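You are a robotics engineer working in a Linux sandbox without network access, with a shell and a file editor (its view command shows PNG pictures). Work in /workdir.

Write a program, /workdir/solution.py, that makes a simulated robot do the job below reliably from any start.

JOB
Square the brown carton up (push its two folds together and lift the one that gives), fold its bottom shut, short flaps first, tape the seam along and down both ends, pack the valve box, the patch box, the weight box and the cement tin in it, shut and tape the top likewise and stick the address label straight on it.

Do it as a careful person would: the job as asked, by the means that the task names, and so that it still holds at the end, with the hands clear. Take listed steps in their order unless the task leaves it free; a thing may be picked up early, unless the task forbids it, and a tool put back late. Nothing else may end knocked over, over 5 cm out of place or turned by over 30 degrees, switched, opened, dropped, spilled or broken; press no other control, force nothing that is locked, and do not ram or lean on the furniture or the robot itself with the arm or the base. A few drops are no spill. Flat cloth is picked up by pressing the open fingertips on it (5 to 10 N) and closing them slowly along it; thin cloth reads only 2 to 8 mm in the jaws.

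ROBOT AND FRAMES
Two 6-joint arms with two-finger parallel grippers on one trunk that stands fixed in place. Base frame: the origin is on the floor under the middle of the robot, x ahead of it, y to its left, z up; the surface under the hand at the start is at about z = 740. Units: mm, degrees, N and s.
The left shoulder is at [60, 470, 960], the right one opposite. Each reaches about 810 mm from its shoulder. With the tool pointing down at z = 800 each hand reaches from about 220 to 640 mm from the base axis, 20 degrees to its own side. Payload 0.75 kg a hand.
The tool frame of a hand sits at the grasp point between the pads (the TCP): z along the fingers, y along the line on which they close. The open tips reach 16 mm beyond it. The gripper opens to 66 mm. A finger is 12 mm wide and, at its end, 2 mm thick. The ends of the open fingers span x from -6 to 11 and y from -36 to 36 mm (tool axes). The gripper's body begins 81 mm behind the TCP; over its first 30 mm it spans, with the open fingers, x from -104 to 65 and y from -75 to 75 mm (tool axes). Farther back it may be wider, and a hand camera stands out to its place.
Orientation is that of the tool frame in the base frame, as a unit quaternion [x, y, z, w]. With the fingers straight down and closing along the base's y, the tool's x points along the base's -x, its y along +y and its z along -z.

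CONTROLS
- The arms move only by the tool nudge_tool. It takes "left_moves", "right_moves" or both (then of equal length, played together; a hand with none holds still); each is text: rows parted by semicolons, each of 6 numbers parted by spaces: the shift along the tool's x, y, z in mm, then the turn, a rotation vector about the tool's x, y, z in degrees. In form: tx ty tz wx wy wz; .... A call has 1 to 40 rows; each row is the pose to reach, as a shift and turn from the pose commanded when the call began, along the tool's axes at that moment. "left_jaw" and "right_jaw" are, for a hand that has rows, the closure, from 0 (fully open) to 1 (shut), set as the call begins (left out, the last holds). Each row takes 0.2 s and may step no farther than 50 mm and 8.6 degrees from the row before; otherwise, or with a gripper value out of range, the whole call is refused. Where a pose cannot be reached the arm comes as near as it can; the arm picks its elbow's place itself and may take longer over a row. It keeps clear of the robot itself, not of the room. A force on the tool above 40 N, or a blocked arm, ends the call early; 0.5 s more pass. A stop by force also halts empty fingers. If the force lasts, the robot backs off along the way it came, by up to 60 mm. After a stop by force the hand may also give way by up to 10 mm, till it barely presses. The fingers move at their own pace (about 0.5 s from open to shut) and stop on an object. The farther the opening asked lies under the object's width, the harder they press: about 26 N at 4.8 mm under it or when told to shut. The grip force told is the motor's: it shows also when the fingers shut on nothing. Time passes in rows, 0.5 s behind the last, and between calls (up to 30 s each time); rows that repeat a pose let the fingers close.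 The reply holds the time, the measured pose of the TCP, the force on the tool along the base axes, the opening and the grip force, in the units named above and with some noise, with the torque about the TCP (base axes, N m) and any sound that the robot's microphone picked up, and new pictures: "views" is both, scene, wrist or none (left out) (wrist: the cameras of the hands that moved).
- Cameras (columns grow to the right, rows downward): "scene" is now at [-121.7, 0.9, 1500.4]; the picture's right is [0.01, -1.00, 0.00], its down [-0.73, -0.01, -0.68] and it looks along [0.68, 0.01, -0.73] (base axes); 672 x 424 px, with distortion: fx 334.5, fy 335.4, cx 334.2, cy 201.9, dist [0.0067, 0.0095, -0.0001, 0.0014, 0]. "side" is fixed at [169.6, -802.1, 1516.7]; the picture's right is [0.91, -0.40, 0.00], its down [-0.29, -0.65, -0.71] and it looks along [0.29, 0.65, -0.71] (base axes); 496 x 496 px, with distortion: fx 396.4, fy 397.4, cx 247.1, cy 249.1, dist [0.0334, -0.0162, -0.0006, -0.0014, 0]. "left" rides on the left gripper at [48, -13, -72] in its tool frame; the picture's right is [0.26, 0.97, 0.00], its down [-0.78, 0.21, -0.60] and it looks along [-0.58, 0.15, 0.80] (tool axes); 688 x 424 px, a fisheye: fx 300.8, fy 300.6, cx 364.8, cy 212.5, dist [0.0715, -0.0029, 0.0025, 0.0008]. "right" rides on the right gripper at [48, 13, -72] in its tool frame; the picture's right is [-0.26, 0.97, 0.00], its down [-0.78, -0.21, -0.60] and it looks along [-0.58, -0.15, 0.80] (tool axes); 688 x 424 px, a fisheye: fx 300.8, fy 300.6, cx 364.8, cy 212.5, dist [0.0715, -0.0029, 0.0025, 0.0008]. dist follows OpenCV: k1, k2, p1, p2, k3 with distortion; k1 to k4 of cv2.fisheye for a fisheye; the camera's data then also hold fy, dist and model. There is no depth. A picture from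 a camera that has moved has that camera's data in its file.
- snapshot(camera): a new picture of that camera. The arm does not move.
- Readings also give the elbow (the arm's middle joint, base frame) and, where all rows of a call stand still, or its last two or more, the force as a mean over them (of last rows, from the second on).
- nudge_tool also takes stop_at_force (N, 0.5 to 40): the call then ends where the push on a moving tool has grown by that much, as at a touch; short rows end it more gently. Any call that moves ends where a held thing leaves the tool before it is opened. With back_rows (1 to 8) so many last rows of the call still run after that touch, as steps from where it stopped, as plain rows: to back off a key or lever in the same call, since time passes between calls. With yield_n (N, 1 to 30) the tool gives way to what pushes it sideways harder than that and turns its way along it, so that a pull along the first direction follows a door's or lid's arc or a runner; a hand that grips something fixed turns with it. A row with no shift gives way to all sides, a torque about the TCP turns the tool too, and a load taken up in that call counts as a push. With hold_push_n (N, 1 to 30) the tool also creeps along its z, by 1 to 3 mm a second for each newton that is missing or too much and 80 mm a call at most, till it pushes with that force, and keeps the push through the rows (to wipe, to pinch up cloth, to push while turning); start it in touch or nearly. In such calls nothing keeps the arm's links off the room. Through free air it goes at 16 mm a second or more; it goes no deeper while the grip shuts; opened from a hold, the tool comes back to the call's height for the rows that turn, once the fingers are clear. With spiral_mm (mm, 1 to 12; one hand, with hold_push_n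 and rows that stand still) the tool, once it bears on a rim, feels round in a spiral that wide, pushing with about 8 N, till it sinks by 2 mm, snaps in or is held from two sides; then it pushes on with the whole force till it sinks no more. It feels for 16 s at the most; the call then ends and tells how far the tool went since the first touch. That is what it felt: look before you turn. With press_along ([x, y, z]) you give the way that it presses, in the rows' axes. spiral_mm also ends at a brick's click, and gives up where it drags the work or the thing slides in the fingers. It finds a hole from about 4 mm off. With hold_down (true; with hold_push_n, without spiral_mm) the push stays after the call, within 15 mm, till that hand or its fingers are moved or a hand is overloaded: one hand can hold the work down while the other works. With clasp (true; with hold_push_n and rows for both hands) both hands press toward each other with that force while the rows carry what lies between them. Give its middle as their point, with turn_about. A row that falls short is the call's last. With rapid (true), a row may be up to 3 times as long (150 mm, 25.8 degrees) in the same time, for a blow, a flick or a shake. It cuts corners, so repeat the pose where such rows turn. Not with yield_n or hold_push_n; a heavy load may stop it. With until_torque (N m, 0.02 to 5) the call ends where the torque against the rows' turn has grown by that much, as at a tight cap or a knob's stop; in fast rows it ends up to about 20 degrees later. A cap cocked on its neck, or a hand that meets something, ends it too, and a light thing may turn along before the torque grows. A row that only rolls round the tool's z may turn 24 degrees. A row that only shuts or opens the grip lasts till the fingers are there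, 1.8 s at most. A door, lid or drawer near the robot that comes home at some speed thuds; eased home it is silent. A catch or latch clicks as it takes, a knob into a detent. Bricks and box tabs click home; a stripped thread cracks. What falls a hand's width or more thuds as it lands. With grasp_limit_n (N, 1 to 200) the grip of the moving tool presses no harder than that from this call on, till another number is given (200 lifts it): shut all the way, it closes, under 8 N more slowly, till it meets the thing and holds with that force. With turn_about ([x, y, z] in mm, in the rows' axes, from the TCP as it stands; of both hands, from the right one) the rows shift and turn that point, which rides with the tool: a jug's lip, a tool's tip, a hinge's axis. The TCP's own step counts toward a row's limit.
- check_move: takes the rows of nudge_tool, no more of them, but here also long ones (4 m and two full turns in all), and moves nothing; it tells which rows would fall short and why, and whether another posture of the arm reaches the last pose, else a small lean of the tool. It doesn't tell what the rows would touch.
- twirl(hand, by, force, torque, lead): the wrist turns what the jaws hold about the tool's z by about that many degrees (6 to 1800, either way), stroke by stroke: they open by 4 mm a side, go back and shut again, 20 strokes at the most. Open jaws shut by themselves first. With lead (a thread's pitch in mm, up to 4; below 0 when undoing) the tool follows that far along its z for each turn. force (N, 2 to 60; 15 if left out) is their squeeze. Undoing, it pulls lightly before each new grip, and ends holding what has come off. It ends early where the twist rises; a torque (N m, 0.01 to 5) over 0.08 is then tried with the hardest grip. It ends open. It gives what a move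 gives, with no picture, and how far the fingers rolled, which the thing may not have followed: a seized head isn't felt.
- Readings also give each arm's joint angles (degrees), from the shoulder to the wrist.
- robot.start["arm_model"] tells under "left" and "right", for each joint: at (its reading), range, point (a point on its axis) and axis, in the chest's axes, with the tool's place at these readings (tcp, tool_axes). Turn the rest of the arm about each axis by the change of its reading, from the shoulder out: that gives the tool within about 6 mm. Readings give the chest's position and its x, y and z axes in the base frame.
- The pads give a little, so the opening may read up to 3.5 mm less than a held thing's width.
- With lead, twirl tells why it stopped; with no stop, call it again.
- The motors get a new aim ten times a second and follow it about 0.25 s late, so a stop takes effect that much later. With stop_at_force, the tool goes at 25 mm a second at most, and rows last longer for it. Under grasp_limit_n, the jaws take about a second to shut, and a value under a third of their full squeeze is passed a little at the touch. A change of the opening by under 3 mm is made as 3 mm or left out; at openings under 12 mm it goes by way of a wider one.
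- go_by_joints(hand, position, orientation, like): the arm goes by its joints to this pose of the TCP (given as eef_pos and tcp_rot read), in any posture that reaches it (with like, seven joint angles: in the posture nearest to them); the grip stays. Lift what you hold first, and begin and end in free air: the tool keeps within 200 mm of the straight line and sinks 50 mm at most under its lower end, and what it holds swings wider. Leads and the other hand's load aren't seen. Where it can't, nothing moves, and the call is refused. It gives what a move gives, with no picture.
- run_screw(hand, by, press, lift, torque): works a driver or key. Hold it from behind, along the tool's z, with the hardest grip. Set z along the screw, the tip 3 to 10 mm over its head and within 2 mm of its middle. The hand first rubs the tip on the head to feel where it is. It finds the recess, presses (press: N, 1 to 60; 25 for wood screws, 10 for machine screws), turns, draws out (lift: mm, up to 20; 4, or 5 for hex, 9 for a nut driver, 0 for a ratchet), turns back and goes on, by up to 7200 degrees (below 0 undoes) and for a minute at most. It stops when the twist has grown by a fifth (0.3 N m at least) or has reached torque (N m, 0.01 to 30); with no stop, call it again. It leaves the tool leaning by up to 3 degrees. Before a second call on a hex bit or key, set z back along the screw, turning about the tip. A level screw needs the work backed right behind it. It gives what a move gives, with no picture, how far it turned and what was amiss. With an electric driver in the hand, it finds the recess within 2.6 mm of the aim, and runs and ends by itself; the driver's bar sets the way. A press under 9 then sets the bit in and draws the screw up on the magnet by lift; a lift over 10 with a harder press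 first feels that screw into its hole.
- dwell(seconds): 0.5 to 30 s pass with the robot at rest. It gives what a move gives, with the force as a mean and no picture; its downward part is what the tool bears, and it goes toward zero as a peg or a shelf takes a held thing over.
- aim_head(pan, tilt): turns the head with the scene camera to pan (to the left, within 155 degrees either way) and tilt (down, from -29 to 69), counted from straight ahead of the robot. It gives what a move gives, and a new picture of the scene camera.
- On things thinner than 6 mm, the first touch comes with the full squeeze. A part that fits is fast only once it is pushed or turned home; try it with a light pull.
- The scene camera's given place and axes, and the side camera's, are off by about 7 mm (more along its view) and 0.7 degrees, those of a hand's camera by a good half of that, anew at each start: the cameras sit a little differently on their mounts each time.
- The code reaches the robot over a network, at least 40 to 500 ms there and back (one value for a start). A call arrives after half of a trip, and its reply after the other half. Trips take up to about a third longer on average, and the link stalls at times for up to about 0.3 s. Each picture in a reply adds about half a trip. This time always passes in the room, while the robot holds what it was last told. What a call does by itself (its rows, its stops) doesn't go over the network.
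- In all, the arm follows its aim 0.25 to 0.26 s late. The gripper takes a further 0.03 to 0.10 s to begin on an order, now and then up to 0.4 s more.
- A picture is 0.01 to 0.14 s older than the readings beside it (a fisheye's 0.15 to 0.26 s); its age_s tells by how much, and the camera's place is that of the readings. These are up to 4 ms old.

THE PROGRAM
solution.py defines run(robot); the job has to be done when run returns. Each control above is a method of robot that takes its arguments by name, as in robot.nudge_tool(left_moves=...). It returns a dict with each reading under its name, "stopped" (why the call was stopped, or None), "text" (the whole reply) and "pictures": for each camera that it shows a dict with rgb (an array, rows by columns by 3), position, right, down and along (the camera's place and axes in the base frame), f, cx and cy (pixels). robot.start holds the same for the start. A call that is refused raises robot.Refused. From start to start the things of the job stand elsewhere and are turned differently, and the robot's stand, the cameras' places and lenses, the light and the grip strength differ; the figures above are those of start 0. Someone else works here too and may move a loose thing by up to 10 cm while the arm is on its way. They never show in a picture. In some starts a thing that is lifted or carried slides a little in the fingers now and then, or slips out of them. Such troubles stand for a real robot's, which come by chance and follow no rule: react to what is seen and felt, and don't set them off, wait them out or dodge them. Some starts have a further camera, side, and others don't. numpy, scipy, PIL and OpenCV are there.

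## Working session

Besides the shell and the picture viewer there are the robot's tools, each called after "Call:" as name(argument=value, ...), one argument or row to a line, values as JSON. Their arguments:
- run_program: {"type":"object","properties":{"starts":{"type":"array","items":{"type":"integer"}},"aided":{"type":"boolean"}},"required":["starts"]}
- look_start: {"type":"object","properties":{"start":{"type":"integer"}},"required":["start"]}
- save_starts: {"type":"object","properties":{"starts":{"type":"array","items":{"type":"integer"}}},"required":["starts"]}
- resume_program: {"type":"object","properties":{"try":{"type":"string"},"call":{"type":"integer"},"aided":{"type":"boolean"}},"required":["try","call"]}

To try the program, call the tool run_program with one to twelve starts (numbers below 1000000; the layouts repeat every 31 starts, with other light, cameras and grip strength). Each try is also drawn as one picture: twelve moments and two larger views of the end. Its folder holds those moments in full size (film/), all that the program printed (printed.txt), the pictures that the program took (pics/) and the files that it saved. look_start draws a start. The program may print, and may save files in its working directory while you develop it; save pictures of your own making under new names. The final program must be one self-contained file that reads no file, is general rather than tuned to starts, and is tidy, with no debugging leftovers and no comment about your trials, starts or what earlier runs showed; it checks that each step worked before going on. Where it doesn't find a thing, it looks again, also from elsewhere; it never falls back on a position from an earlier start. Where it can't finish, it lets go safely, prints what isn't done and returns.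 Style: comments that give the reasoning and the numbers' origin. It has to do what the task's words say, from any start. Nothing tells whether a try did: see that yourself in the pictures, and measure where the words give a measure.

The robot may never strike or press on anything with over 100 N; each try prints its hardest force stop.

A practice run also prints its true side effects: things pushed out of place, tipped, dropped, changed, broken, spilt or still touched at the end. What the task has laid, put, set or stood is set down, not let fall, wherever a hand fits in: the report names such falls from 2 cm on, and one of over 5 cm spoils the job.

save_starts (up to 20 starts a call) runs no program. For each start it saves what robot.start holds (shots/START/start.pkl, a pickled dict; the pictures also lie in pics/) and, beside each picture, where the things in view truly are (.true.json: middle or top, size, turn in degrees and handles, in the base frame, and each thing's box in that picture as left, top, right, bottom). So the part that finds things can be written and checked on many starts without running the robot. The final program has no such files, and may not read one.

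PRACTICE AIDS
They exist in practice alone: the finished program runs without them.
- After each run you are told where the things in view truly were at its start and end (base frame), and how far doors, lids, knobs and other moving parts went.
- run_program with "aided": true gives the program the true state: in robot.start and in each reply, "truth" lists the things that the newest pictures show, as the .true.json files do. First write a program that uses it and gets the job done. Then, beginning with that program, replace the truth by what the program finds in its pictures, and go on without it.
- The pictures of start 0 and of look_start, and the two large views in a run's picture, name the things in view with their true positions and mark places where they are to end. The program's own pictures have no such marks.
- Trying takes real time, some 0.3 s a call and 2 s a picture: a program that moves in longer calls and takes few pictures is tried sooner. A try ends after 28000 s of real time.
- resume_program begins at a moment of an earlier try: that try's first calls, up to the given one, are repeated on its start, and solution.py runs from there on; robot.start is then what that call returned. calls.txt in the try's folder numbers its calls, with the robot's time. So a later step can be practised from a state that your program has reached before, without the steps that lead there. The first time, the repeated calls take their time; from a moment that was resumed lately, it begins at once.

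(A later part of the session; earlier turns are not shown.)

```bash
cd /workdir; cat src/e_room.py; cat dry.py
```

```text
# ---------------------------------------------------------------- what is where, and keeping clear of it

# The hand as balls (x, y, z, radius in the tool's frame), from the sizes given and from pictures of it.
# A finger thickens from 2 mm at its end to 42 mm; its balls are (x, how far outside the pad, z, radius).
FINGER = [(x, out, z, r) for out, z, r in ((0, 13, 3), (3.5, 2, 4.5), (6.5, -12, 7)) for x in (-3, 8)] + [(2, 10, -32, 12), (0, 14, -58, 18)]
BODY = [(50, 0, -98, 16), (-45, 0, -112, 22), (-83, 0, -113, 22), (0, 0, -135, 38), (0, 0, -190, 40)]
# The gun with its roll, in its own frame.
GUN_BALLS = np.array([(0, 0, 0, 27), (-40, 22, 0, 30), (-105, 59, 0, 58), (-150, 10, 0, 30), (-230, 33, 0, 22), (-280, 33, 0, 22)], float)


def placed(t, balls):
    return np.column_stack([at(t, balls[:, :3]), balls[:, 3]])


def hand_balls(hand, poses, opening=OPEN):
    own = [(x, s * (opening / 2 + out), z, r) for s in (1, -1) for x, out, z, r in FINGER] + BODY + [(50, 13 * MIRROR[hand], -76, 16)]
    # The fingers' carriages stand out beyond their rail as they open.
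    own += [(x, s * max(41, 27 + opening / 2), -96, 16) for x in (-10, 10) for s in (-1, -0.5, 0, 0.5, 1)]
    return np.vstack([placed(t, np.array(own, float)) for t in poses])


def arm_balls(arm, q):
    elbow, wrist, tool = links(arm.hand, q)
    forearm = [(*(elbow + s * (wrist - elbow)), 42) for s in np.linspace(0, 0.85, 6)] + [(*wrist_motor(arm.hand, q), 32)]
    return np.vstack([forearm, hand_balls(arm.hand, [tool], arm.jaw)] + ([] if arm.load is None else [placed(tool, arm.load)]))


def points_as_balls(points, radius=0.0):
    return np.column_stack([points, np.full(len(points), radius)])


class Solid:
    """An upright box in a frame, from corner low to corner high, with its upright edges rounded by round_by."""

    def __init__(self, frame, low, high, round_by=0.0):
        self.into = inv(frame @ pose(np.add(low, high) / 2))
        self.half = np.subtract(high, low) / 2 - (round_by, round_by, 0)
        self.round_by = round_by

    def clearance(self, balls):
        d = np.abs(at(self.into, balls[:, :3])) - self.half
        flat = np.hypot(*np.maximum(d[:, :2], 0).T) + np.minimum(d[:, :2].max(1), 0) - self.round_by
        away = np.hypot(np.maximum(flat, 0), np.maximum(d[:, 2], 0)) + np.minimum(np.maximum(flat, d[:, 2]), 0)
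        return float(np.min(away - balls[:, 3], initial=999))


def good_solid(good):
    a, b, h = good.size
    return Solid(good.frame, (-a / 2, -b / 2, 0), (a / 2, b / 2, h), a / 2 * good.round)


def carton_solid(top, above):
    return Solid(top, (-95, -130, TABLE - top[2, 3]), (95, 130, above))


def gun_solids(frame):
    return [Solid(frame, (-159, 5, -29), (-51, 113, 29), 54), Solid(frame, (-295, 20, -29), (-160, 46, 18)),
            Solid(frame, (-180, -12, -29), (12, 32, 26))]


def feeder_solids(label):
    return [Solid(label, (-34, -60, -75), (86, 60, 2)), Solid(label, (-58, -39, -3), (0, 39, 2))]


class Room:
    """solids holds a list of Solid under each name."""

    def __init__(self):
        self.front = self.left = None
        self.solids = {"stand": [Solid(np.eye(4), (-400, -900, 0), (STAND_EDGE, 900, STAND_TOP))]}

    def clearance(self, balls, skip=(), only=None):
        names = [name for name in only or self.solids if name in self.solids and name not in skip]
        return min((solid.clearance(balls) for name in names for solid in self.solids[name]), default=999.0)

    def map_bench(self, view, known):
        """Finds the bench's front and left edges, and whatever else stands on it. known: point clouds to leave out."""
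        xs, ys = np.arange(190, 670, 5.0), np.arange(-950, 750, 5.0)
        pixels = view.pixel(grid(xs, ys, [TABLE])).reshape(len(xs), len(ys), 2)
        wood = colour_mask(view, "wood").astype(np.uint8)
        for points in known:
            cv2.fillConvexPoly(wood, cv2.convexHull(view.pixel(points).round().astype(np.int32)), 1)
        bare = (view.read(pixels, wood) > 0) & view.holds(pixels)
        bare = cv2.morphologyEx(bare.astype(np.uint8), cv2.MORPH_OPEN, disc(5)) > 0
        # The top's front face is wood too, and seems to add a little.
        self.front = np.median(xs[bare[:, np.abs(ys + 200) < 300].argmax(0)]) + 5
        self.left = np.median(ys[::-1][bare[xs > self.front + 20, ::-1].argmax(1)])
        # The picture board and the stock cartons stand at the bench's back; nothing of the job lies as far.
        self.solids["back"] = [Solid(np.eye(4), (self.front + 422, -1200, 0), (1200, 900, 1150))]
        taken = ~bare & (xs > self.front + 20)[:, None] & (ys < self.left - 15) & (ys > self.left - 1280)
        taken = cv2.morphologyEx(cv2.morphologyEx(taken.astype(np.uint8), cv2.MORPH_OPEN, disc(5)), cv2.MORPH_CLOSE, disc(9))
        self.solids["spares"] = []
        for contour in cv2.findContours(taken, cv2.RETR_EXTERNAL, cv2.CHAIN_APPROX_NONE)[0]:
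            if cv2.contourArea(contour) > 80:
                points = np.column_stack([xs[contour[:, 0, 1]], ys[contour[:, 0, 0]], np.full(len(contour), TABLE)])
                middle, radius = cv2.minEnclosingCircle(np.float32(points[:, :2]))
                # A patch includes the bench that the thing hides; a spare roll of tape is taken at its real size.
                x, miss = fit_outline(view, view.pixel(points), lambda x: ring(*x, 54, (TABLE, TABLE + 48)), [middle], 99)
                if miss < 9:
                    middle, radius = x, 57
                self.solids["spares"].append(Solid(level(*middle, 0), (-radius, -radius, 0), (radius, radius, 50), radius))


def raised(q):
    return q - vec(0, 20, 0, 0, 0, 0)


def drawn_in(q):
    """The wrist 1300 mm up and near the shoulder: there the hand clears the open carton however it is turned."""
    return np.r_[q[0], -15, 95, q[3:]]


def aside(q, bend):
    return np.r_[10, -15, 95, q[3], bend, q[5]]


class Mover(Bot):
    """The robot in its room: it finds ways that touch nothing."""

    def __init__(self, robot):
        super().__init__(robot)
        self.room = Room()

    def room_for(self, hand, q, skip=()):
        """How near the arm comes to anything, the bench and the other arm included."""
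        balls = arm_balls(self.arm[hand], q)
        other = self.arm[R if hand == L else L]
        others = arm_balls(other, other.q)
        apart = np.linalg.norm(balls[:, None, :3] - others[:, :3], axis=2) - balls[:, 3:] - others[:, 3]
        return min(self.room.clearance(balls, skip), apart.min(), np.min(balls[:, 2] - balls[:, 3]) - TABLE)

    def go(self, hand, goal, skip=()):
        """To the joint angles goal, by the first of several ways that leaves room."""
        arm = self.arm[hand]
        start = arm.aimed_joints()
        out, back = [raised(start), drawn_in(start)], [drawn_in(goal), raised(goal)]
        if start[4] * goal[4] > 0:
            detours = [[], out[:1], back[1:], out[:1] + back[1:], out + back, out + [aside(start, start[4]), aside(goal, goal[4])] + back]
        else:
            # With the wrist nearly straight, the hand stays almost in place while the wrist turns over.
            over = [aside(start, math.copysign(25, start[4])), aside(goal, math.copysign(25, goal[4]))]
            detours = [out[:1] + over + back[1:], out + over + back]
        wanted = min(25, min(self.room_for(hand, q, skip) for q in (start, goal)) - 3)
        tried = []
        for detour in detours:
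            route = [start] + [q for q in detour if slack_of_joints(hand, q) > 0] + [goal]
            room = min(self.room_for(hand, a + (b - a) * s, skip) for a, b in zip(route, route[1:])
                       for s in np.linspace(0, 1, 2 + int(np.abs(b - a).max() // 4)))
            tried.append((room, route))
            if room >= wanted:
                break
        room, route = max(tried, key=lambda t: t[0])
        if room < min(wanted, 5):
            raise Trouble(f"no free way for the {hand} arm")
        poses = []
        for a, b in zip(route, route[1:]):
            if a[4] * b[4] > 0:
                poses += joint_line(hand, a, b)
            else:
                self.send({hand: poses})
                self.jump(hand, b)
                poses = []
        self.send({hand: poses})

    def travel(self, hand, path, bend=None, skip=()):
        """To the first of the poses, in a posture that carries through all of them."""
        now = self.arm[hand].q
        options = [(slack, q) for slack, q in ways(hand, path, bend) if slack > -2]
        if not options:
            raise Trouble(f"the {hand} arm can't reach {path[0][:3, 3].round()}")
        self.go(hand, max(options, key=lambda o: min(o[0], 10) - 0.01 * np.abs(o[1] - now).sum())[1], skip)

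    def clear_off(self, *hands):
        """High up and out of the head camera's view of the bench."""
        for hand in hands:
            q = self.arm[hand].aimed_joints()
            self.go(hand, aside(q, math.copysign(45, q[4])))

    def back_off(self, hand):
        """Out of touch after trouble, as far as the arm reaches. A level hand may be round a flap, and first draws
        back; any other goes straight up, as it would drag the carton otherwise."""
        arm = self.arm[hand]
        if arm.load is None and arm.jaw == 0:
            self.grip({hand: min(OPEN, arm.width + 20)})
        for way in [-35 * arm.aim[:3, 2]] * bool(arm.aim[2, 2] > -0.5) + [max(0, 1060 - arm.aim[2, 3]) * Z]:
            poses = between(arm.aim, shifted(arm.aim, way), 12)
            while poses and (ease(hand, poses, arm.q[4]) < -1 or self.room.clearance(hand_balls(hand, poses[-1:]), only=("stand",)) < 0):
                poses.pop()
            if poses:
                self.send({hand: poses})

    def look_from(self, hand, eyes, spot):
        """The hand's picture of a spot, from the first of the eyes that there are reach and room for, or None."""
        def margin(tool):
            return min(ease(hand, [tool]), self.room.clearance(hand_balls(hand, [tool])) - 10)

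        for eye in eyes:
            tool = max((eye_at(hand, eye, spot, (cos(roll), sin(roll), 0)) for roll in range(0, 360, 30)), key=margin)
            if margin(tool) > 5:
                self.travel(hand, [tool])
                self.grip({hand: OPEN}, 3)
                return self.see(hand)
        return None

    def views(self, hand, spots):
        """The head's picture; then, for as long as more are asked for, the hand's from over each spot (x, y)."""
        self.clear_off(hand)
        yield self.see()
        for spot in (vec(*spot, TABLE) for spot in spots):
            home = unit((SHOULDER[hand] - spot) * (1, 1, 0))
            view = self.look_from(hand, [spot + 340 * Z + off * home for off in (20, 70, 120, 170, 220)], spot)
            if view is not None:
                yield view
# whole job, kinematics only, with stubbed eyes: python3 dry.py [faults=N] layouts...
exec(open('t0.py').read())
import traceback,random
class Spy: T={}; n=0
def log(*a): pass
def carton_words(): return ''
def rep(*a): pass
def kt(*a): pass
real=dict(locate=locate,fit_edges=fit_edges,find_good=find_good,find_gun=find_gun,find_label=find_label,find_fallen_gun=find_fallen_gun,tape_marks=tape_marks)
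def caller(*names): return next((f.name for f in traceback.extract_stack()[::-1] if f.name in names),None)
class Fake(Mover):
    def __init__(s,v,faults):
        s.arm={h:Arm(h) for h in(L,R)}; s.room=Room(); s.v=v; s.heard=[]; s.errors=0; s.n=0; s.faults=faults; s.reply={}; s.worst=(99,)
        for h,a in s.arm.items(): a.q=vec(10,-15,95,0,45,0); a.pose=a.aim=a.told=a.read=fk(h,a.q); a.force=np.zeros(3); a.width=66
    def survey(s): pass
    def see(s,camera='scene'): return s.v
    def jump(s,h,q): a=s.arm[h]; a.q=q; a.pose=a.aim=a.told=fk(h,q)
    def send(s,paths,*x,**k):
        for h,p in paths.items():
            a=s.arm[h]; qs=follow(h,p,a.q)
            if qs:
                m=min(min(slack_of_posture(h,q) for q in qs),s.room.clearance(hand_balls(h,p,a.jaw),only=('stand',))+3)
                s.worst=min(s.worst,(round(m),h,[f.name for f in traceback.extract_stack() if f.filename=='src'][1:3])); a.next=qs[-1]
        Mover.send(s,paths,*x,**k)
    def call(s,control,**k):
        s.n+=1
        for h,a in s.arm.items():
            a.q=getattr(a,'next',a.q) if h+'_moves' in k else a.q; a.pose=a.aim
            if caller('hold_shut','lay_tape','fold_long') and h==L and J.top is not None and -60<at(inv(J.top)@a.aim,TIP*Z)[2]<0 and a.aim[2,2]<-.4:
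                a.pose=shifted(a.aim,-at(inv(J.top)@a.aim,TIP*Z)[2]*Z)
            if h+'_jaw' in k: a.width=a.jaw or {'take':45,'take_gun':22,'fetch_gun':22,'see_held_gun':22}.get(caller('take','take_gun','fetch_gun','see_held_gun'),3)
        if s.n in s.faults:
            for a in s.arm.values():
                if random.random()<.6 and a.load is not None and a.load_width>5: a.load=None; W['fallen']=a.hand==R
            raise Trouble('injected')
Arm.lag=lambda s,way: random.uniform(0,30)
def dry(n,nf):
    global J,W
    globals().update(real); W={}
    v=load(f'shots/{n}/pics/000_scene'); J=Job.__new__(Job); M=Mover; globals()['Mover']=lambda r:Fake(v,set(random.sample(range(5,520),nf))); J.__init__(None); globals()['Mover']=M
    old=pickle.load(open(f'/tmp/job{n}.pkl','rb'))
    def look():
        J.flat,J.label,J.gun,J.room.solids,J.room.front,J.room.left=old.flat,old.label,old.gun,old.room.solids,old.room.front,old.room.left
        for k,f in old.goods.items(): J.note_good(Good(k,SIZES[k],f))
        def loc(view,model,guesses,*a):
            g=np.array(guesses[-2 if len(guesses)==4 and len(guesses[0])==4 else 0],float); sup=.6
            if caller('see_roll') and len(g)==8 and g[4]==0 and W.get('up'): sup=.8
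            return g,sup+(.1 if caller('fit_standing') and caller('stands') and W.get('stood') else 0)
        def good(view,name,*a):
            g=J.goods[name]; return [(1,g.moved(at_level(J.top,0)) if W.get(name) else g)]
        def gun(view): return None if W.get('fallen') else J.gun_home if J.gun_home is not None else J.gun
        def fallen(view): W['fallen']=False; return level(400,-650,30,769)@pose(r=rot(X,180))@pose((141.5,-50.5,0))
        globals().update(locate=loc,fit_edges=lambda v,m,x,*a:(np.array((49,-1,-195,-10) if caller('see_held_gun') else (0,0,0,12) if caller('see_held_label') else x,float),.8),find_good=good,find_gun=gun,find_fallen_gun=fallen,
            find_label=lambda v,h,*a:old.label if h==FEEDER_TOP else label_place(J.top),tape_marks=lambda v,t,s:np.ones(len(s)))
    def after(name,f):
        m=getattr(J,name); setattr(J,name,lambda *a,**k:(f(*a,**k) if name=='release' else None,m(*a,**k),f(*a,**k) if name!='release' else None)[1])
    after('tip_up',lambda:W.update(stood=1)); after('clasp',lambda h,*a:W.update(up=W.get('up') or h is turning)); after('release',lambda:W.update({J.carried[0].name:caller('set_down') is None}))
    if nf==0:
        try: J.look_round()
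        except Trouble as e: print('(look:',e,')',end=' ')
    J.look_round=look; t=time.time()
    for w,step in J.steps():
        try: J.attempt(step)
        except Trouble as e: print(n,'FAILED',w,e); J.let_go(); break
    print(n,'calls',J.bot.n,'worst',J.bot.worst,'%.0fs'%(time.time()-t))
nf=next((int(a[7:]) for a in sys.argv[1:] if a.startswith('faults=')),0)
if nf:
    _p=print
    def print(*a,**k):
        if not (a[0]=='again:' and str(a[1])=='injected'): _p(*a,**k)
for n in [int(a) for a in sys.argv[1:] if a.isdigit()]: dry(n,nf)
```

```bash
cd /workdir; cat src/g_job.py | head -330
```

```text
# ---------------------------------------------------------------- the job

FIXED = ("stand", "back", "spares", "feeder", "gun")
# Angles of the four upper flaps: standing, shut, and as they spring back while they are folded one after the other.
UPRIGHT, SHUT = (0, 0, 0, 0), (90, 90, 90, 90)
HALF_FOLDED = ((65, 65, 0, 0), (75, 75, 40, 0), (75, 75, 40, 40))
# Where the hands' cameras search for what the head's doesn't find.
LEFT_SPOTS = grid((330, 470, 600), (150, -100))
RIGHT_SPOTS = grid((440, 300, 580), (-680, -420))


def on_bench(point):
    return 200 < point[0] < 690 and -620 < point[1] < 700


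class Job:
    def __init__(self, robot):
        self.bot = Mover(robot)
        self.goods, self.tumbled, self.carried = {}, set(), None
        self.gun = self.gun_home = self.hold = self.label = self.twist = self.flat = self.top = None
        self.squaring_spot = self.taping_spot = self.packing_spot = self.sweep = None
        self.again, self.opened = 0, False

    @property
    def room(self):
        return self.bot.room

    def steps(self):
        def shutting(side):
            return [(f"fold the {side}'s short flaps", self.fold_short), (f"fold the {side}'s long flaps", self.fold_long),
                    (f"tape the {side}", self.lay_tape), (f"put the gun back and check the {side}'s tape", self.finish_taping)]

        return ([("calibrate", self.bot.survey), ("find the things", self.look_round), ("make room", self.make_room),
                 ("square the carton up", self.square_up), ("stand it up", self.stand_up)]
                + shutting("bottom") + [("turn the carton over", self.turn_over)]
                + [(f"pack the {name}", functools.partial(self.pack, name)) for name in SIZES]
                + [("slide the carton back", self.slide_back)] + shutting("top")
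                + [("stick the label on", self.stick_label), ("check the label", self.check_label)])

    def attempt(self, step, count=4):
        """Each step begins from how things are, so after trouble it can be done again."""
        for k in range(count):
            self.again = k
            try:
                if self.again:
                    self.recover()
                return step()
            except Trouble as trouble:
                print("again:", trouble, [(f.name, f.lineno) for f in traceback.extract_tb(trouble.__traceback__)][1:4])  # dev
                if k == count - 1:
                    raise

    def recover(self):
        """Takes the hands out of touch, and sets a carried good down again or finds where it fell."""
        self.bot.back_off(R)
        if not self.holding_shut():
            self.bot.back_off(L)
        if self.carried and self.bot.arm[L].load is not None:
            self.set_down(self.carried[0])
        self.carried = None
        for name in [name for name in self.goods if name not in self.room.solids]:
            self.tumbled.add(name)
            self.see_good(name)

    def let_go(self):
        """Leaves everything lying and the hands clear, as far as that can still be done."""
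        for step in (self.recover, self.put_gun_back, lambda: self.bot.back_off(L), lambda: self.bot.clear_off(L, R)):
            with contextlib.suppress(Trouble):
                step()

    # ------------------------------------------------------------ looking

    def note_good(self, good):
        self.goods[good.name] = good
        self.room.solids[good.name] = [good_solid(good)]
        t = Spy.T.get(good.name)  # dev
        log(good.name, good.size, good.frame[:2, 3], round(yaw_of(good.frame)), t and ("err", good.frame[:2, 3] - t["centre"][:2], round(wrap(yaw_of(good.frame) - t["yaw"], 180)), t["tilt"]))  # dev

    def see_good(self, name):
        """Finds a good on the bench, or else in the open carton, and then strikes it off."""
        packing = self.top is not None and self.top[2, 3] < TABLE + ON_BOTTOM + 1 and self.top[2, 2] > 0.9
        for view in self.bot.views(L, [self.top[:2, 3], *LEFT_SPOTS] if packing else LEFT_SPOTS):
            for miss, good in find_good(view, name, on_bench, name in self.tumbled):
                if packing and np.all(np.abs(at(inv(self.top), good.frame[:3, 3])[:2]) < (HALF_SHORT, HALF_LONG)):
                    log(name, "in carton", good.size, at(inv(self.top), good.frame[:3, 3]), "%.1f" % miss)  # dev
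                    del self.goods[name]
                    return self.room.solids.pop(name, None)
                if miss < 4.5:
                    return self.note_good(good)
        raise Trouble(f"the {name} isn't seen")

    def note_gun(self, frame):
        self.gun = frame
        self.room.solids["gun"] = gun_solids(frame)
        log("gun", frame[:3, 3], round(yaw_of(frame)), frame[2, 2])  # dev

    def see_flat(self, view, guess, reach, turn):
        x, support = locate(view, flat_model, [guess], reach, turn, (8, 8, 3))
        log("flat", x, "%.2f" % support, carton_words())  # dev
        if support < 0.4:
            raise Trouble("the flat carton isn't seen")
        self.flat = level(*x)
        self.room.solids["carton"] = [Solid(self.flat, (-FLAT_HALF, -FLAT_LONG, 0), (FLAT_HALF, 0, 14))]

    def look_round(self):
        bot = self.bot
        log(bot.errors)  # dev
        if self.again:
            bot.call("aim_head", pan=-8 + 6 * (-1) ** self.again, tilt=46 + 3 * self.again)
        bot.clear_off(L, R)
        view = bot.see()
        self.see_flat(view, (450, -20, 0), (140, 180), 36)
        self.see_label()
        for name in SIZES:
            self.see_good(name)
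        if not self.see_gun():
            raise Trouble("the tape gun isn't seen")
        self.room.map_bench(view, [at(good.frame, good.corners) for good in self.goods.values()]
                            + [at(self.label, block((-58, 90), (-62, 62), (-75, 0))),
                               at(self.gun, np.vstack([ring(-105, 59, 56, (-29, 29)), HANDLE, block((-180, 12), (-12, 32), (-29, 26))]))])

    # ------------------------------------------------------------ planning

    def margin(self, paths, names=FIXED):
        """How well the hands can follow their poses: mm of room, or twice the degrees of joint slack if that is less."""
        return min(min(self.room.clearance(hand_balls(hand, chain(path, 40, 20)), only=names), 2 * ease(hand, path))
                   for hand, path in paths.items())

    def squaring_margin(self, flat, names=FIXED):
        margin = self.room.clearance(flat_balls(flat), only=names)
        margin = margin if margin < 0 else min(margin, self.margin(squaring_paths(flat), names))
        lying = lying_frame((*lying_spot(flat)[:2, 3], yaw_of(flat), 0))
        return margin if margin < 0 else min(margin, self.margin({R: standing_path(lying, self.taping_spot)}, names))

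    def next_drag(self, flat, names=FIXED):
        """(point, shift, frames) of the drag that brings the flat carton nearest to its spot and touches least."""
        goal, options = flat_balls(self.squaring_spot)[:, :3], []
        for spot in grid((0, -90, 90), (-40, -110, -185, -240, -330), [0]):
            point = at(flat, spot)
            way = at(self.squaring_spot, spot) - point
            for aside_by in (0, 20, -20) if point[0] > self.room.front + 20 else ():
                shift = way * min(1, 70 / (norm(way) + 1)) + aside_by * Y
                frames = dragged(flat, point, shift)
                balls = [flat_balls(frame) for frame in frames[1:]]
                if norm(shift) > 8:
                    squeeze = max(0, 10 - self.room.clearance(np.vstack(balls), only=names))
                    options.append((np.linalg.norm(balls[-1][:, :3] - goal, axis=1).mean() + 2 * squeeze, point, shift, frames))
        for _, point, shift, frames in sorted(options, key=lambda o: o[0]):
            if self.margin({R: [on_flat(point, 60), on_flat(point, 0), on_flat(point + shift, 0)]}) > 6:
                return point, shift, frames
        raise Trouble("the flat carton is out of reach")

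    def plan(self):
        """Chooses where the carton is squared up, and notes all the room that the work will take."""
        front = self.room.front
        self.taping_spot = level(max(378, front + 95), -182, 40, TABLE + ON_FLAPS)
        self.packing_spot = level(max(345, front + 80), -55, 18, TABLE + ON_BOTTOM)
        spots = grid(np.arange(max(365, front + 70), 450, 15), np.arange(-96, 110, 12), (0, 10, -10))
        best = 0
        for spot in sorted(spots, key=lambda s: norm((s - (385, -60, 5)) * (1, 0.6, 3))):
            margin = self.squaring_margin(level(*spot))
            if margin > best:
                best, self.squaring_spot = margin, level(*spot)
            if best > 14:
                break
        if best < 4:
            raise Trouble("no room to square the carton up")
        frames = [self.flat]
        for _ in range(6):
            if gap(frames[-1], self.squaring_spot)[0] > 10 or gap(frames[-1], self.squaring_spot)[1] > 3:
                frames += self.next_drag(frames[-1])[2]
        balls = [flat_balls(frame) for frame in frames]
        balls += [hand_balls(hand, chain(path, 20, 10)) for hand, path in squaring_paths(self.squaring_spot).items()]
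        balls += [carton_balls(blend(self.taping_spot, shifted(self.packing_spot, 84 * Z), s), ON_FLAPS, 0) for s in (0, 0.5, 1)]
        balls += [hand_balls(L, [turning(*step, 18)[L] for step in turning_steps(self.packing_spot)], 0)]
        balls = np.vstack(balls)
        self.sweep = balls[balls[:, 2] - balls[:, 3] < TABLE + 70]
        log("plan", self.squaring_spot[:2, 3], round(yaw_of(self.squaring_spot)), "margin %.0f" % best, "front", front, self.room.left, np.array(gap(frames[-1], self.squaring_spot)), "touch %.0f" % self.room.clearance(np.vstack([flat_balls(f) for f in frames]), only=FIXED), len(frames))  # dev

    # ------------------------------------------------------------ the goods

    def in_the_way(self, good):
        return good_solid(good).clearance(self.sweep) < 12

    def awkward(self, good):
        """Whether the good is easier to take now than it will be when it is to be packed."""
        holds = self.holds(good)
        return holds and not self.packing(good, self.packing_spot, min(8, holds[0][0] - 3))

    def holds(self, good, top=None, gone=()):
        """The grasps that there are room and reach for: (score, slant, grasp, wrist's bend), best first.
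        The open carton stands at top, and the goods named in gone are packed."""
        found = []
        for slant, grasp in grasps(good):
            path = taking(good.frame @ grasp)
            balls = hand_balls(L, path[:3] + [backed(path[2], 20)], good.opening)
            room = self.room.clearance(balls, skip=(good.name, "carton", *gone))
            room = room if top is None else min(room, carton_solid(top, FLAP).clearance(balls))
            # The balls are some mm fatter than the fingers.
            if room > -4:
                found += [(min(room, 10) + min(slack, 15) / 3, slant, grasp, np.sign(q[4])) for slack, q in ways(L, path) if slack > 2]
        return sorted(found, key=lambda f: -f[0])

    def packing(self, good, top, least=-4):
        """A grasp, the wrist's bend and the way into the carton, or None. The good should come down nearly level."""
        wanted = SLOTS[good.name][2]
        holds = self.holds(good, top, list(SIZES)[:list(SIZES).index(good.name)])
        for score, slant, grasp, bend in sorted(holds, key=lambda h: abs(h[1] - wanted) / 2 - h[0]):
            if abs(slant - wanted) < 20 and score > least:
                return grasp, bend, packing_path(top, good, grasp)
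        return None

    def parking(self, good, top=None):
        """A grasp, the wrist's bend and the nearest place out of the way from where the good can be packed, or None."""
        here, room, holds = good.frame, self.room, self.holds(good, top)
        yaws = (yaw_of(here),) if good.round else (-40, 0, 45, 90, 140, 180, -135, -90)
        spots = grid(np.arange(room.front + 35, 620, 15), np.arange(60, room.left - 30, 15), yaws)
        others = [name for name in self.goods if name != good.name] + ["stand"]
        for spot in sorted(spots, key=lambda s: norm(s[:2] - here[:2, 3]) + 0.3 * abs(wrap(s[2] - yaw_of(here)))) if holds else ():
            there = good.moved(level(*spot))
            balls = placed(there.frame, good_balls(good))
            if (balls[:, 0].min() < room.front + 12 or balls[:, 1].max() > room.left - 15 or room.clearance(balls, only=FIXED) < 14
                    or room.clearance(balls, only=others) < 28 or good_solid(there).clearance(self.sweep) < 22
                    or not self.packing(there, self.packing_spot, 12)):
                continue
            again = [hold for hold in self.holds(there) if hold[0] > 9]
            for _, _, grasp, bend in holds:
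                if any(np.allclose(grasp, hold[2]) and bend == hold[3] for hold in again):
                    return grasp, bend, there
        return None

    def take(self, name, choose):
        """Grasps a good. choose(good) gives (grasp, wrist's bend, where it is to go); that last is returned.

        The hand's camera looks last, as the good may have been moved while the arm was on its way."""
        bot, arm = self.bot, self.bot.arm[L]
        for look in range(4):
            before = self.goods[name]
            choice = choose(before)
            if choice is None:
                raise Trouble(f"no way to take the {name}")
            grasp, bend, goal = choice
            bot.travel(L, taking(before.frame @ grasp), bend)
            bot.grip({L: before.opening}, 2)
            found = find_good(bot.see(L), name, lambda p: norm(p[:2] - before.frame[:2, 3]) < 130, name in self.tumbled)
            if found and found[0][0] < 3.5:
                good = found[0][1]
                turn = 0 if good.round else wrap(yaw_of(good.frame) - yaw_of(before.frame), 180)
                self.note_good(good.moved(level(*good.frame[:2, 3], yaw_of(before.frame) + turn)))
                if good.size == before.size and gap(good.frame, before.frame)[0] < 15 and abs(turn) < 12:
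                    break
            elif look < 3:
                self.see_good(name)
        else:
            # The fingers may hide a good from their own camera; the head's fit is then good enough for the jaws.
            if self.goods[name] is not before:
                raise Trouble(f"the {name} isn't seen clearly")
        good = self.goods[name]
        path = taking(good.frame @ grasp)
        bot.move({L: path[1]})
        bot.settle(L)
        bot.move({L: path[2]}, mm=12)
        bot.settle(L)
        rep("at good", [L])  # dev
        del self.room.solids[name]
        # Enough for the heaviest good, and gentle on the boxes.
        bot.grip({L: 0}, 7, grasp_limit_n=15)
        rep("gripped", [L])  # dev
        if not good.size[1] - 12 < arm.width < good.opening - 3:
            raise Trouble(f"the {name} isn't in the jaws")
        arm.carry(placed(inv(grasp), good_balls(good)))
        self.carried = good, grasp, bend
        bot.move({L: path[3]}, mm=16)
        return goal

    def release(self):
        self.bot.arm[L].load = None
        self.bot.grip({L: self.carried[0].opening})
        self.carried = None

    def set_down(self, there):
        bot, (_, grasp, bend) = self.bot, self.carried
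        tool = there.frame @ grasp
        bot.travel(L, [shifted(tool, 80 * Z), tool], bend)
        bot.move({L: shifted(tool, 15 * Z)}, mm=16)
        bot.settle(L)
        bot.move({L: shifted(tool, -3 * Z)}, mm=6)
        rep("put", [L])  # dev
        self.release()
        bot.move({L: taking(tool)[1::-1]}, mm=20)
        self.note_good(there)

    def make_room(self):
        self.plan()
        unmoved = list(self.goods.values())
        while True:
            waiting = sorted(filter(self.in_the_way, unmoved), key=lambda good: -good.frame[1, 3])
            # A good that is hemmed in is freed by moving its nearest neighbour.
            near = sorted(unmoved, key=lambda good: gap(good.frame, waiting[0].frame)[0]) if waiting else []
            good = next((good for good in waiting + list(filter(self.awkward, unmoved)) + near if self.parking(good)), None)
            if good is None:
                break
            self.set_down(self.take(good.name, self.parking))
            unmoved.remove(good)
        if waiting:
            raise Trouble(f"the {waiting[0].name} can't be moved out of the way")

    # ------------------------------------------------------------ squaring up

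    def slide_flat(self):
        """Presses on the flat carton and drags it to the chosen spot: the pads hold it better than the bench does."""
        bot, around = self.bot, FIXED + tuple(SIZES)
        bot.clear_off(L)
        for drags in range(12):
            bot.clear_off(R)
            self.see_flat(bot.see(), (*self.flat[:2, 3], yaw_of(self.flat)), (110, 110), 24)
            far, turn = gap(self.flat, self.squaring_spot)
            log("margin", self.squaring_margin(self.flat, around), far, turn)  # dev
            if far < 25 + 5 * drags and turn < 6 + drags and self.squaring_margin(self.flat, around) > 8 - drags:
                return
            point, shift, frames = self.next_drag(self.flat, around)
            bot.travel(R, [on_flat(point, 60), on_flat(point, -7), on_flat(point + shift, -7)])
            bot.move({R: on_flat(point, 2)}, mm=12, jaws={R: 0})
            # 6 mm of give in the arm presses with about 14 N, and then the hand trails by 4 mm.
            bot.press({R: -3 * Z}, {R: 5})
            bot.shift({R: shift + 4 * unit(shift)}, mm=12, rest=1)
            bot.shift({R: 70 * Z}, mm=20)
            self.flat = frames[-1]
```

```bash
cd /workdir; cat src/g_job.py | tail -n +331
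```

```text
        raise Trouble("the flat carton won't slide")

    def pry_open(self):
        """Pushes the folds together and carries the right one up, till the walls stand. Returns the flat carton's frame."""
        bot, left, right = self.bot, self.bot.arm[L], self.bot.arm[R]
        paths = squaring_paths(self.flat)
        for hand in (L, R):
            bot.travel(hand, paths[hand])
        bot.move({hand: shifted(paths[hand][1], 18 * Z) for hand in (L, R)}, jaws={L: OPEN, R: OPEN})
        bot.settle(L, R)
        # Both hands feel for the bench. The left stays pressed on it, as a stop. The right fold is 4 mm above it.
        bot.shift({L: -18 * Z, R: -18 * Z}, mm=6)
        bot.press({L: -2.5 * Z, R: -2 * Z}, {L: 5.5, R: 3})
        rep("touch")  # dev
        if max(at(arm.pose, TIP * Z)[2] for arm in (left, right)) > TABLE + 11:
            raise Trouble("a hand has come down on the flat carton")
        height = right.pose[2, 3] + 4
        bot.move({R: pose((*right.aim[:2, 3], height), right.aim[:3, :3])})
        bot.settle(R)
        # With less than about 24 N the carton tips up without opening.
        push = self.flat[:3, 1]
        for _ in range(16):
            bot.shift({R: 5 * push + np.clip(height - right.pose[2, 3], -2, 2) * Z}, mm=3)
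            if right.lag(push) > 19 or right.force @ push < -28:
                break
        else:
            raise Trouble("the flat carton gives no hold")
        log("push", "lag %.1f" % right.lag(push), "z %.1f" % (right.pose[2, 3] - height), right.force, left.force)  # dev
        bot.shift({R: 45 * Z + 3 * push}, mm=5)
        kt("lifted"); rep("", [R])  # dev
        flat = self.flat @ pose((0, at(inv(self.flat) @ left.pose, TIP * Z)[1], 0))
        bot.move({R: [raising(flat, angle) for angle in (22, 30, 40, 48)]}, mm=6, deg=3)
        kt("48"); rep("", [R])  # dev
        # The left hand leans back, out of the rising wall's way.
        bot.move({L: at_left_fold(flat, -3, 2, 50), R: raising(flat, 56)}, mm=5, deg=3)
        bot.send({R: [raising(flat, angle) for angle in range(58, 87, 2)]})
        kt("86"); rep("", [R])  # dev
        bot.move({L: [shifted(left.aim, 40 * Z), shearing(flat @ pose(-120 * Y), 90)[L]]}, mm=10, deg=3)
        return flat

    def bend(self, base, start, end):
        """Bends the walls from the angle start to end, and holds them while the creases set."""
        bot, home, back = self.bot, lying_spot(self.flat), end < 90
        path = [shearing(blend(base, home, s), start + s * (end - start), 0, back) for s in np.linspace(0, 1, 20)]
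        bot.move({hand: [step[hand] for step in path] for hand in (L, R)}, mm=10)
        kt("bent %d" % end); rep()  # dev
        bot.call("dwell", seconds=15)
        path = [shearing(home, angle, out, back) for angle, out in ((end, 0), ((end + 90) / 2, 3), (90, 10), (90, 40))]
        bot.move({hand: [step[hand] for step in path] + [shifted(path[-1][hand], 50 * Z)] for hand in (L, R)}, mm=10)

    def fit_lying(self, view, skews):
        home = lying_spot(self.flat)
        guesses = [(*at(home, (0, HALF_SHORT * sin(skew), 0))[:2], yaw_of(home), skew) for skew in skews]
        return locate(view, lying_model, guesses, *(((90, 90), 30) if self.again else ((36, 60), 9)), (8, 8, 3, 8))

    def see_lying(self, skews):
        """Returns the frame under the lying carton, and by how much its walls lean."""
        self.bot.clear_off(L, R)
        x, support = self.fit_lying(self.bot.see(), skews)
        log("lying", x, "%.2f" % support, carton_words())  # dev
        if support < 0.4:
            raise Trouble("the opened carton isn't seen")
        self.top = lying_frame(x)
        wide = 125 + abs(HALF_SHORT * sin(x[3]))
        self.room.solids["carton"] = [Solid(level(*x[:3]), (-140, -wide, 0), (140, wide, 180))]
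        return level(*x[:3]) @ pose(-HALF_SHORT * sin(x[3]) * Y), x[3]

    def square_up(self):
        """The creases keep about 0.7 of a bend that is held, more or less by the card; so bend, look and bend again."""
        bot, end = self.bot, 126
        if not self.opened:
            self.slide_flat()
            self.flat, self.opened = self.pry_open(), True
            self.room.solids["carton"] = [Solid(lying_spot(self.flat), (-150, -150, 0), (150, 150, 180))]
            self.bend(self.flat @ pose(-120 * Y), 90, end)
        for _ in range(5):
            base, skew = self.see_lying((-30, -15, 0, 15))
            if abs(skew) < 4:
                return
            end = min(150, end - 0.8 * skew) if skew < 0 else 55
            path = [shearing(base, 90 + skew, out, skew > 0) for out in (40, 0)]
            for hand in (L, R):
                bot.travel(hand, [shifted(path[0][hand], 50 * Z), path[0][hand], shearing(lying_spot(self.flat), end, 0, skew > 0)[hand]])
            bot.move({hand: [step[hand] for step in path] for hand in (L, R)}, mm=15, jaws={L: OPEN, R: OPEN})
            self.bend(base, 90 + skew, end)
        raise Trouble("the carton won't stay square")

    def stands(self):
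        self.bot.clear_off(L, R)
        view = self.bot.see()
        standing, lying = self.fit_standing(view, self.taping_spot, [UPRIGHT], 2)[1], self.fit_lying(view, [0])[1]
        log("stands %.2f lies %.2f" % (standing, lying))  # dev
        return standing > lying

    def stand_up(self):
        if not (self.again and self.stands()):
            if self.again:
                self.square_up()
            self.tip_up()
            if not self.stands():
                raise Trouble("the carton has fallen back")
        self.top = self.taping_spot
        self.see_standing(UPRIGHT, doubt=1)
        far, turn = gap(self.top, self.taping_spot)
        if far > 30 or turn > 10:
            self.slide_to(self.taping_spot, UPRIGHT)

    def tip_up(self):
        bot = self.bot
        path = standing_path(self.top, self.taping_spot)
        bot.grip({R: 44}, 1)
        bot.travel(R, path)
        bot.settle(R)
        bot.move({R: path[1]}, mm=15)
        bot.grip({R: 0})
        rep("pinched", [R])  # dev
        bot.move({R: path[2:-1]}, mm=12, deg=4, rest=2)
        kt("up"); rep("", [R])  # dev
        bot.grip({R: 30})
        bot.move({R: path[-1]}, mm=15)
        self.note_standing(self.taping_spot, FLAP)

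    def note_standing(self, top, above):
        self.top = top
        self.room.solids["carton"] = [carton_solid(top, above)]

    def fit_standing(self, view, top, guesses, doubt):
        """guesses: for the upper flaps. The greater the doubt (0 to 2), the farther round top the carton is sought."""
        reach, turn = ((18, 6), (42, 15), (108, 30))[doubt]
        guesses = [(*top[:2, 3], yaw_of(top), 0, *flaps) for flaps in guesses]
        return locate(view, standing_model(top[2, 3] - TABLE), guesses, (reach, reach), turn, (8, 8, 3, 3, 8, 8, 8, 8))

    def see_standing(self, *guesses, doubt=0):
        """Finds the standing carton again. Returns the angles of its upper flaps."""
        x, support = self.fit_standing(self.bot.see(), self.top, guesses, 2 if self.again else doubt)
        log("standing", x, "%.2f" % support, carton_words())  # dev
        if support < 0.4:
            raise Trouble("the carton isn't seen standing")
        self.note_standing(level(*x[:3], self.top[2, 3]), FLAP * cos(np.abs(x[4:]).min()))
        return x[4:]

    def see_flaps(self):
        self.bot.clear_off(L, R)
        return self.see_standing(UPRIGHT, *HALF_FOLDED)

    # ------------------------------------------------------------ folding

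    def fold_short(self):
        """Both short flaps at once, so that the pushes cancel; far past level and held there, as they spring back."""
        bot = self.bot
        if self.again:
            self.see_flaps()
        arcs = {hand: [pushing_short(self.top, hand, angle) for angle in range(0, 121, 10)] for hand in (L, R)}
        for hand in (L, R):
            bot.travel(hand, [pushing_short(self.top, hand, 0, 40)] + arcs[hand])
        bot.grip({L: OPEN, R: OPEN}, 1)
        bot.settle(L, R)
        bot.move(arcs, mm=8)
        kt("short"); rep()  # dev
        bot.call("dwell", seconds=10)
        bot.move({hand: [pushing_short(self.top, hand, angle, off) for angle, off in ((100, 4), (80, 6), (50, 15), (20, 50))]
                  for hand in (L, R)}, mm=15)
        bot.clear_off(L, R)
        if self.see_standing(HALF_FOLDED[0])[:2].min() < 45:
            raise Trouble("the short flaps don't stay folded")

    def fold_long(self, begun=False):
        """The short flaps have to be level, or the long ones jam on them: the right fingers wedge them down.
        That is no longer needed once the far flap leans over them."""
        far = 0
        if begun or self.again:
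            self.bot.back_off(L)
            flaps = self.see_flaps()
            far = flaps[2] * (flaps[2] > 15)
            if not far and flaps[:2].min() < 45:
                self.fold_short()
        bot, top, right = self.bot, self.top, self.bot.arm[R]
        bot.travel(R, [wedging(top, 120), wedging(top, -33), straddling(top, 0, 60), straddling(top, 90, 60), straddling(top, 90, -45)])
        bot.travel(L, [pinching(top, far, -45)] + [pinching(top, angle) for angle in (far, 55, 80)])
        bot.grip({L: OPEN, R: OPEN}, 1)
        if not far:
            bot.move({R: wedging(top, 45)})
            bot.settle(L, R)
            bot.move({R: wedging(top, -16)}, mm=6)
            # A little give in the jaws keeps the flaps' edges from snapping past level.
            bot.grip({R: right.width - 2.5}, 2)
            bot.move({R: wedging(top, -33)}, mm=4)
            kt("wedged"); rep("", [R])  # dev
        bot.move({L: pinching(top, far)}, mm=15)
        bot.grip({L: 0}, grasp_limit_n=200)
        rep("pinch", [L])  # dev
        bot.move({L: [pinching(top, angle) for angle in np.linspace(far, 55, 12)]})
        kt("55"); rep()  # dev
        bot.grip({R: 10})
        bot.move({R: wedging(top, 110)}, mm=15)
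        bot.move({L: [pinching(top, angle) for angle in range(60, 81, 5)]})
        kt("80"); rep("", [L])  # dev
        # The near flap is pushed close to the left hand, which keeps the carton from sliding and turning.
        beside = straddling(top, 0, 60, 28)
        bot.move({R: [shifted(beside, 56 * Z), beside]}, mm=20, deg=8, jaws={R: OPEN})
        bot.move({R: [straddling(top, angle, 60) for angle in range(0, 81, 10)]}, mm=6)
        kt("near"); rep()  # dev
        bot.call("dwell", seconds=5)
        bot.move({R: [straddling(top, 60, 60, 3), straddling(top, 40, 60, 14), straddling(top, 30, 60, 24), straddling(top, 30, -45, 24)]}, mm=15)
        kt("over"); rep("", [R])  # dev
        bot.move({R: [straddling(top, angle, -45) for angle in (40, 50, 60, 68)]}, mm=6)
        bot.move({L: pinching(top, 66)}, deg=4)
        bot.grip({L: 22})
        kt("hand over"); rep()  # dev
        bot.move({L: [pinching(top, 66, -18), shifted(pinching(top, 66, -30), 50 * Z)]}, mm=12)
        bot.move({R: [straddling(top, 80, -45), straddling(top, 90, -45), straddling(top, 90, -45, -10)]}, mm=5, rest=2)
        kt("shut"); rep("", [R])  # dev
        self.note_standing(top, 2)
        self.hold_shut()
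        kt("held"); rep()  # dev
        bot.shift({R: 70 * Z}, mm=12)
        if not self.holding_shut():
            raise Trouble("the long flaps don't lie flat")

    def hold_shut(self):
        bot = self.bot
        bot.grip({L: OPEN}, 1)
        bot.travel(L, [holding_seam(self.top, 50), holding_seam(self.top, -55)])
        bot.settle(L)
        bot.move({L: holding_seam(self.top, -30)}, mm=8, rest=2)

    def holding_shut(self):
        """Whether the left fingertips are on the seam, no higher than flaps that lie flat would let them be."""
        if self.top is None:
            return False
        x, y, z = at(inv(self.top) @ self.bot.arm[L].pose, TIP * Z)
        log("seam hold", vec(x, y, z))  # dev
        return abs(x) < 20 and abs(y - 20) < 30 and -12 < z < 14
```

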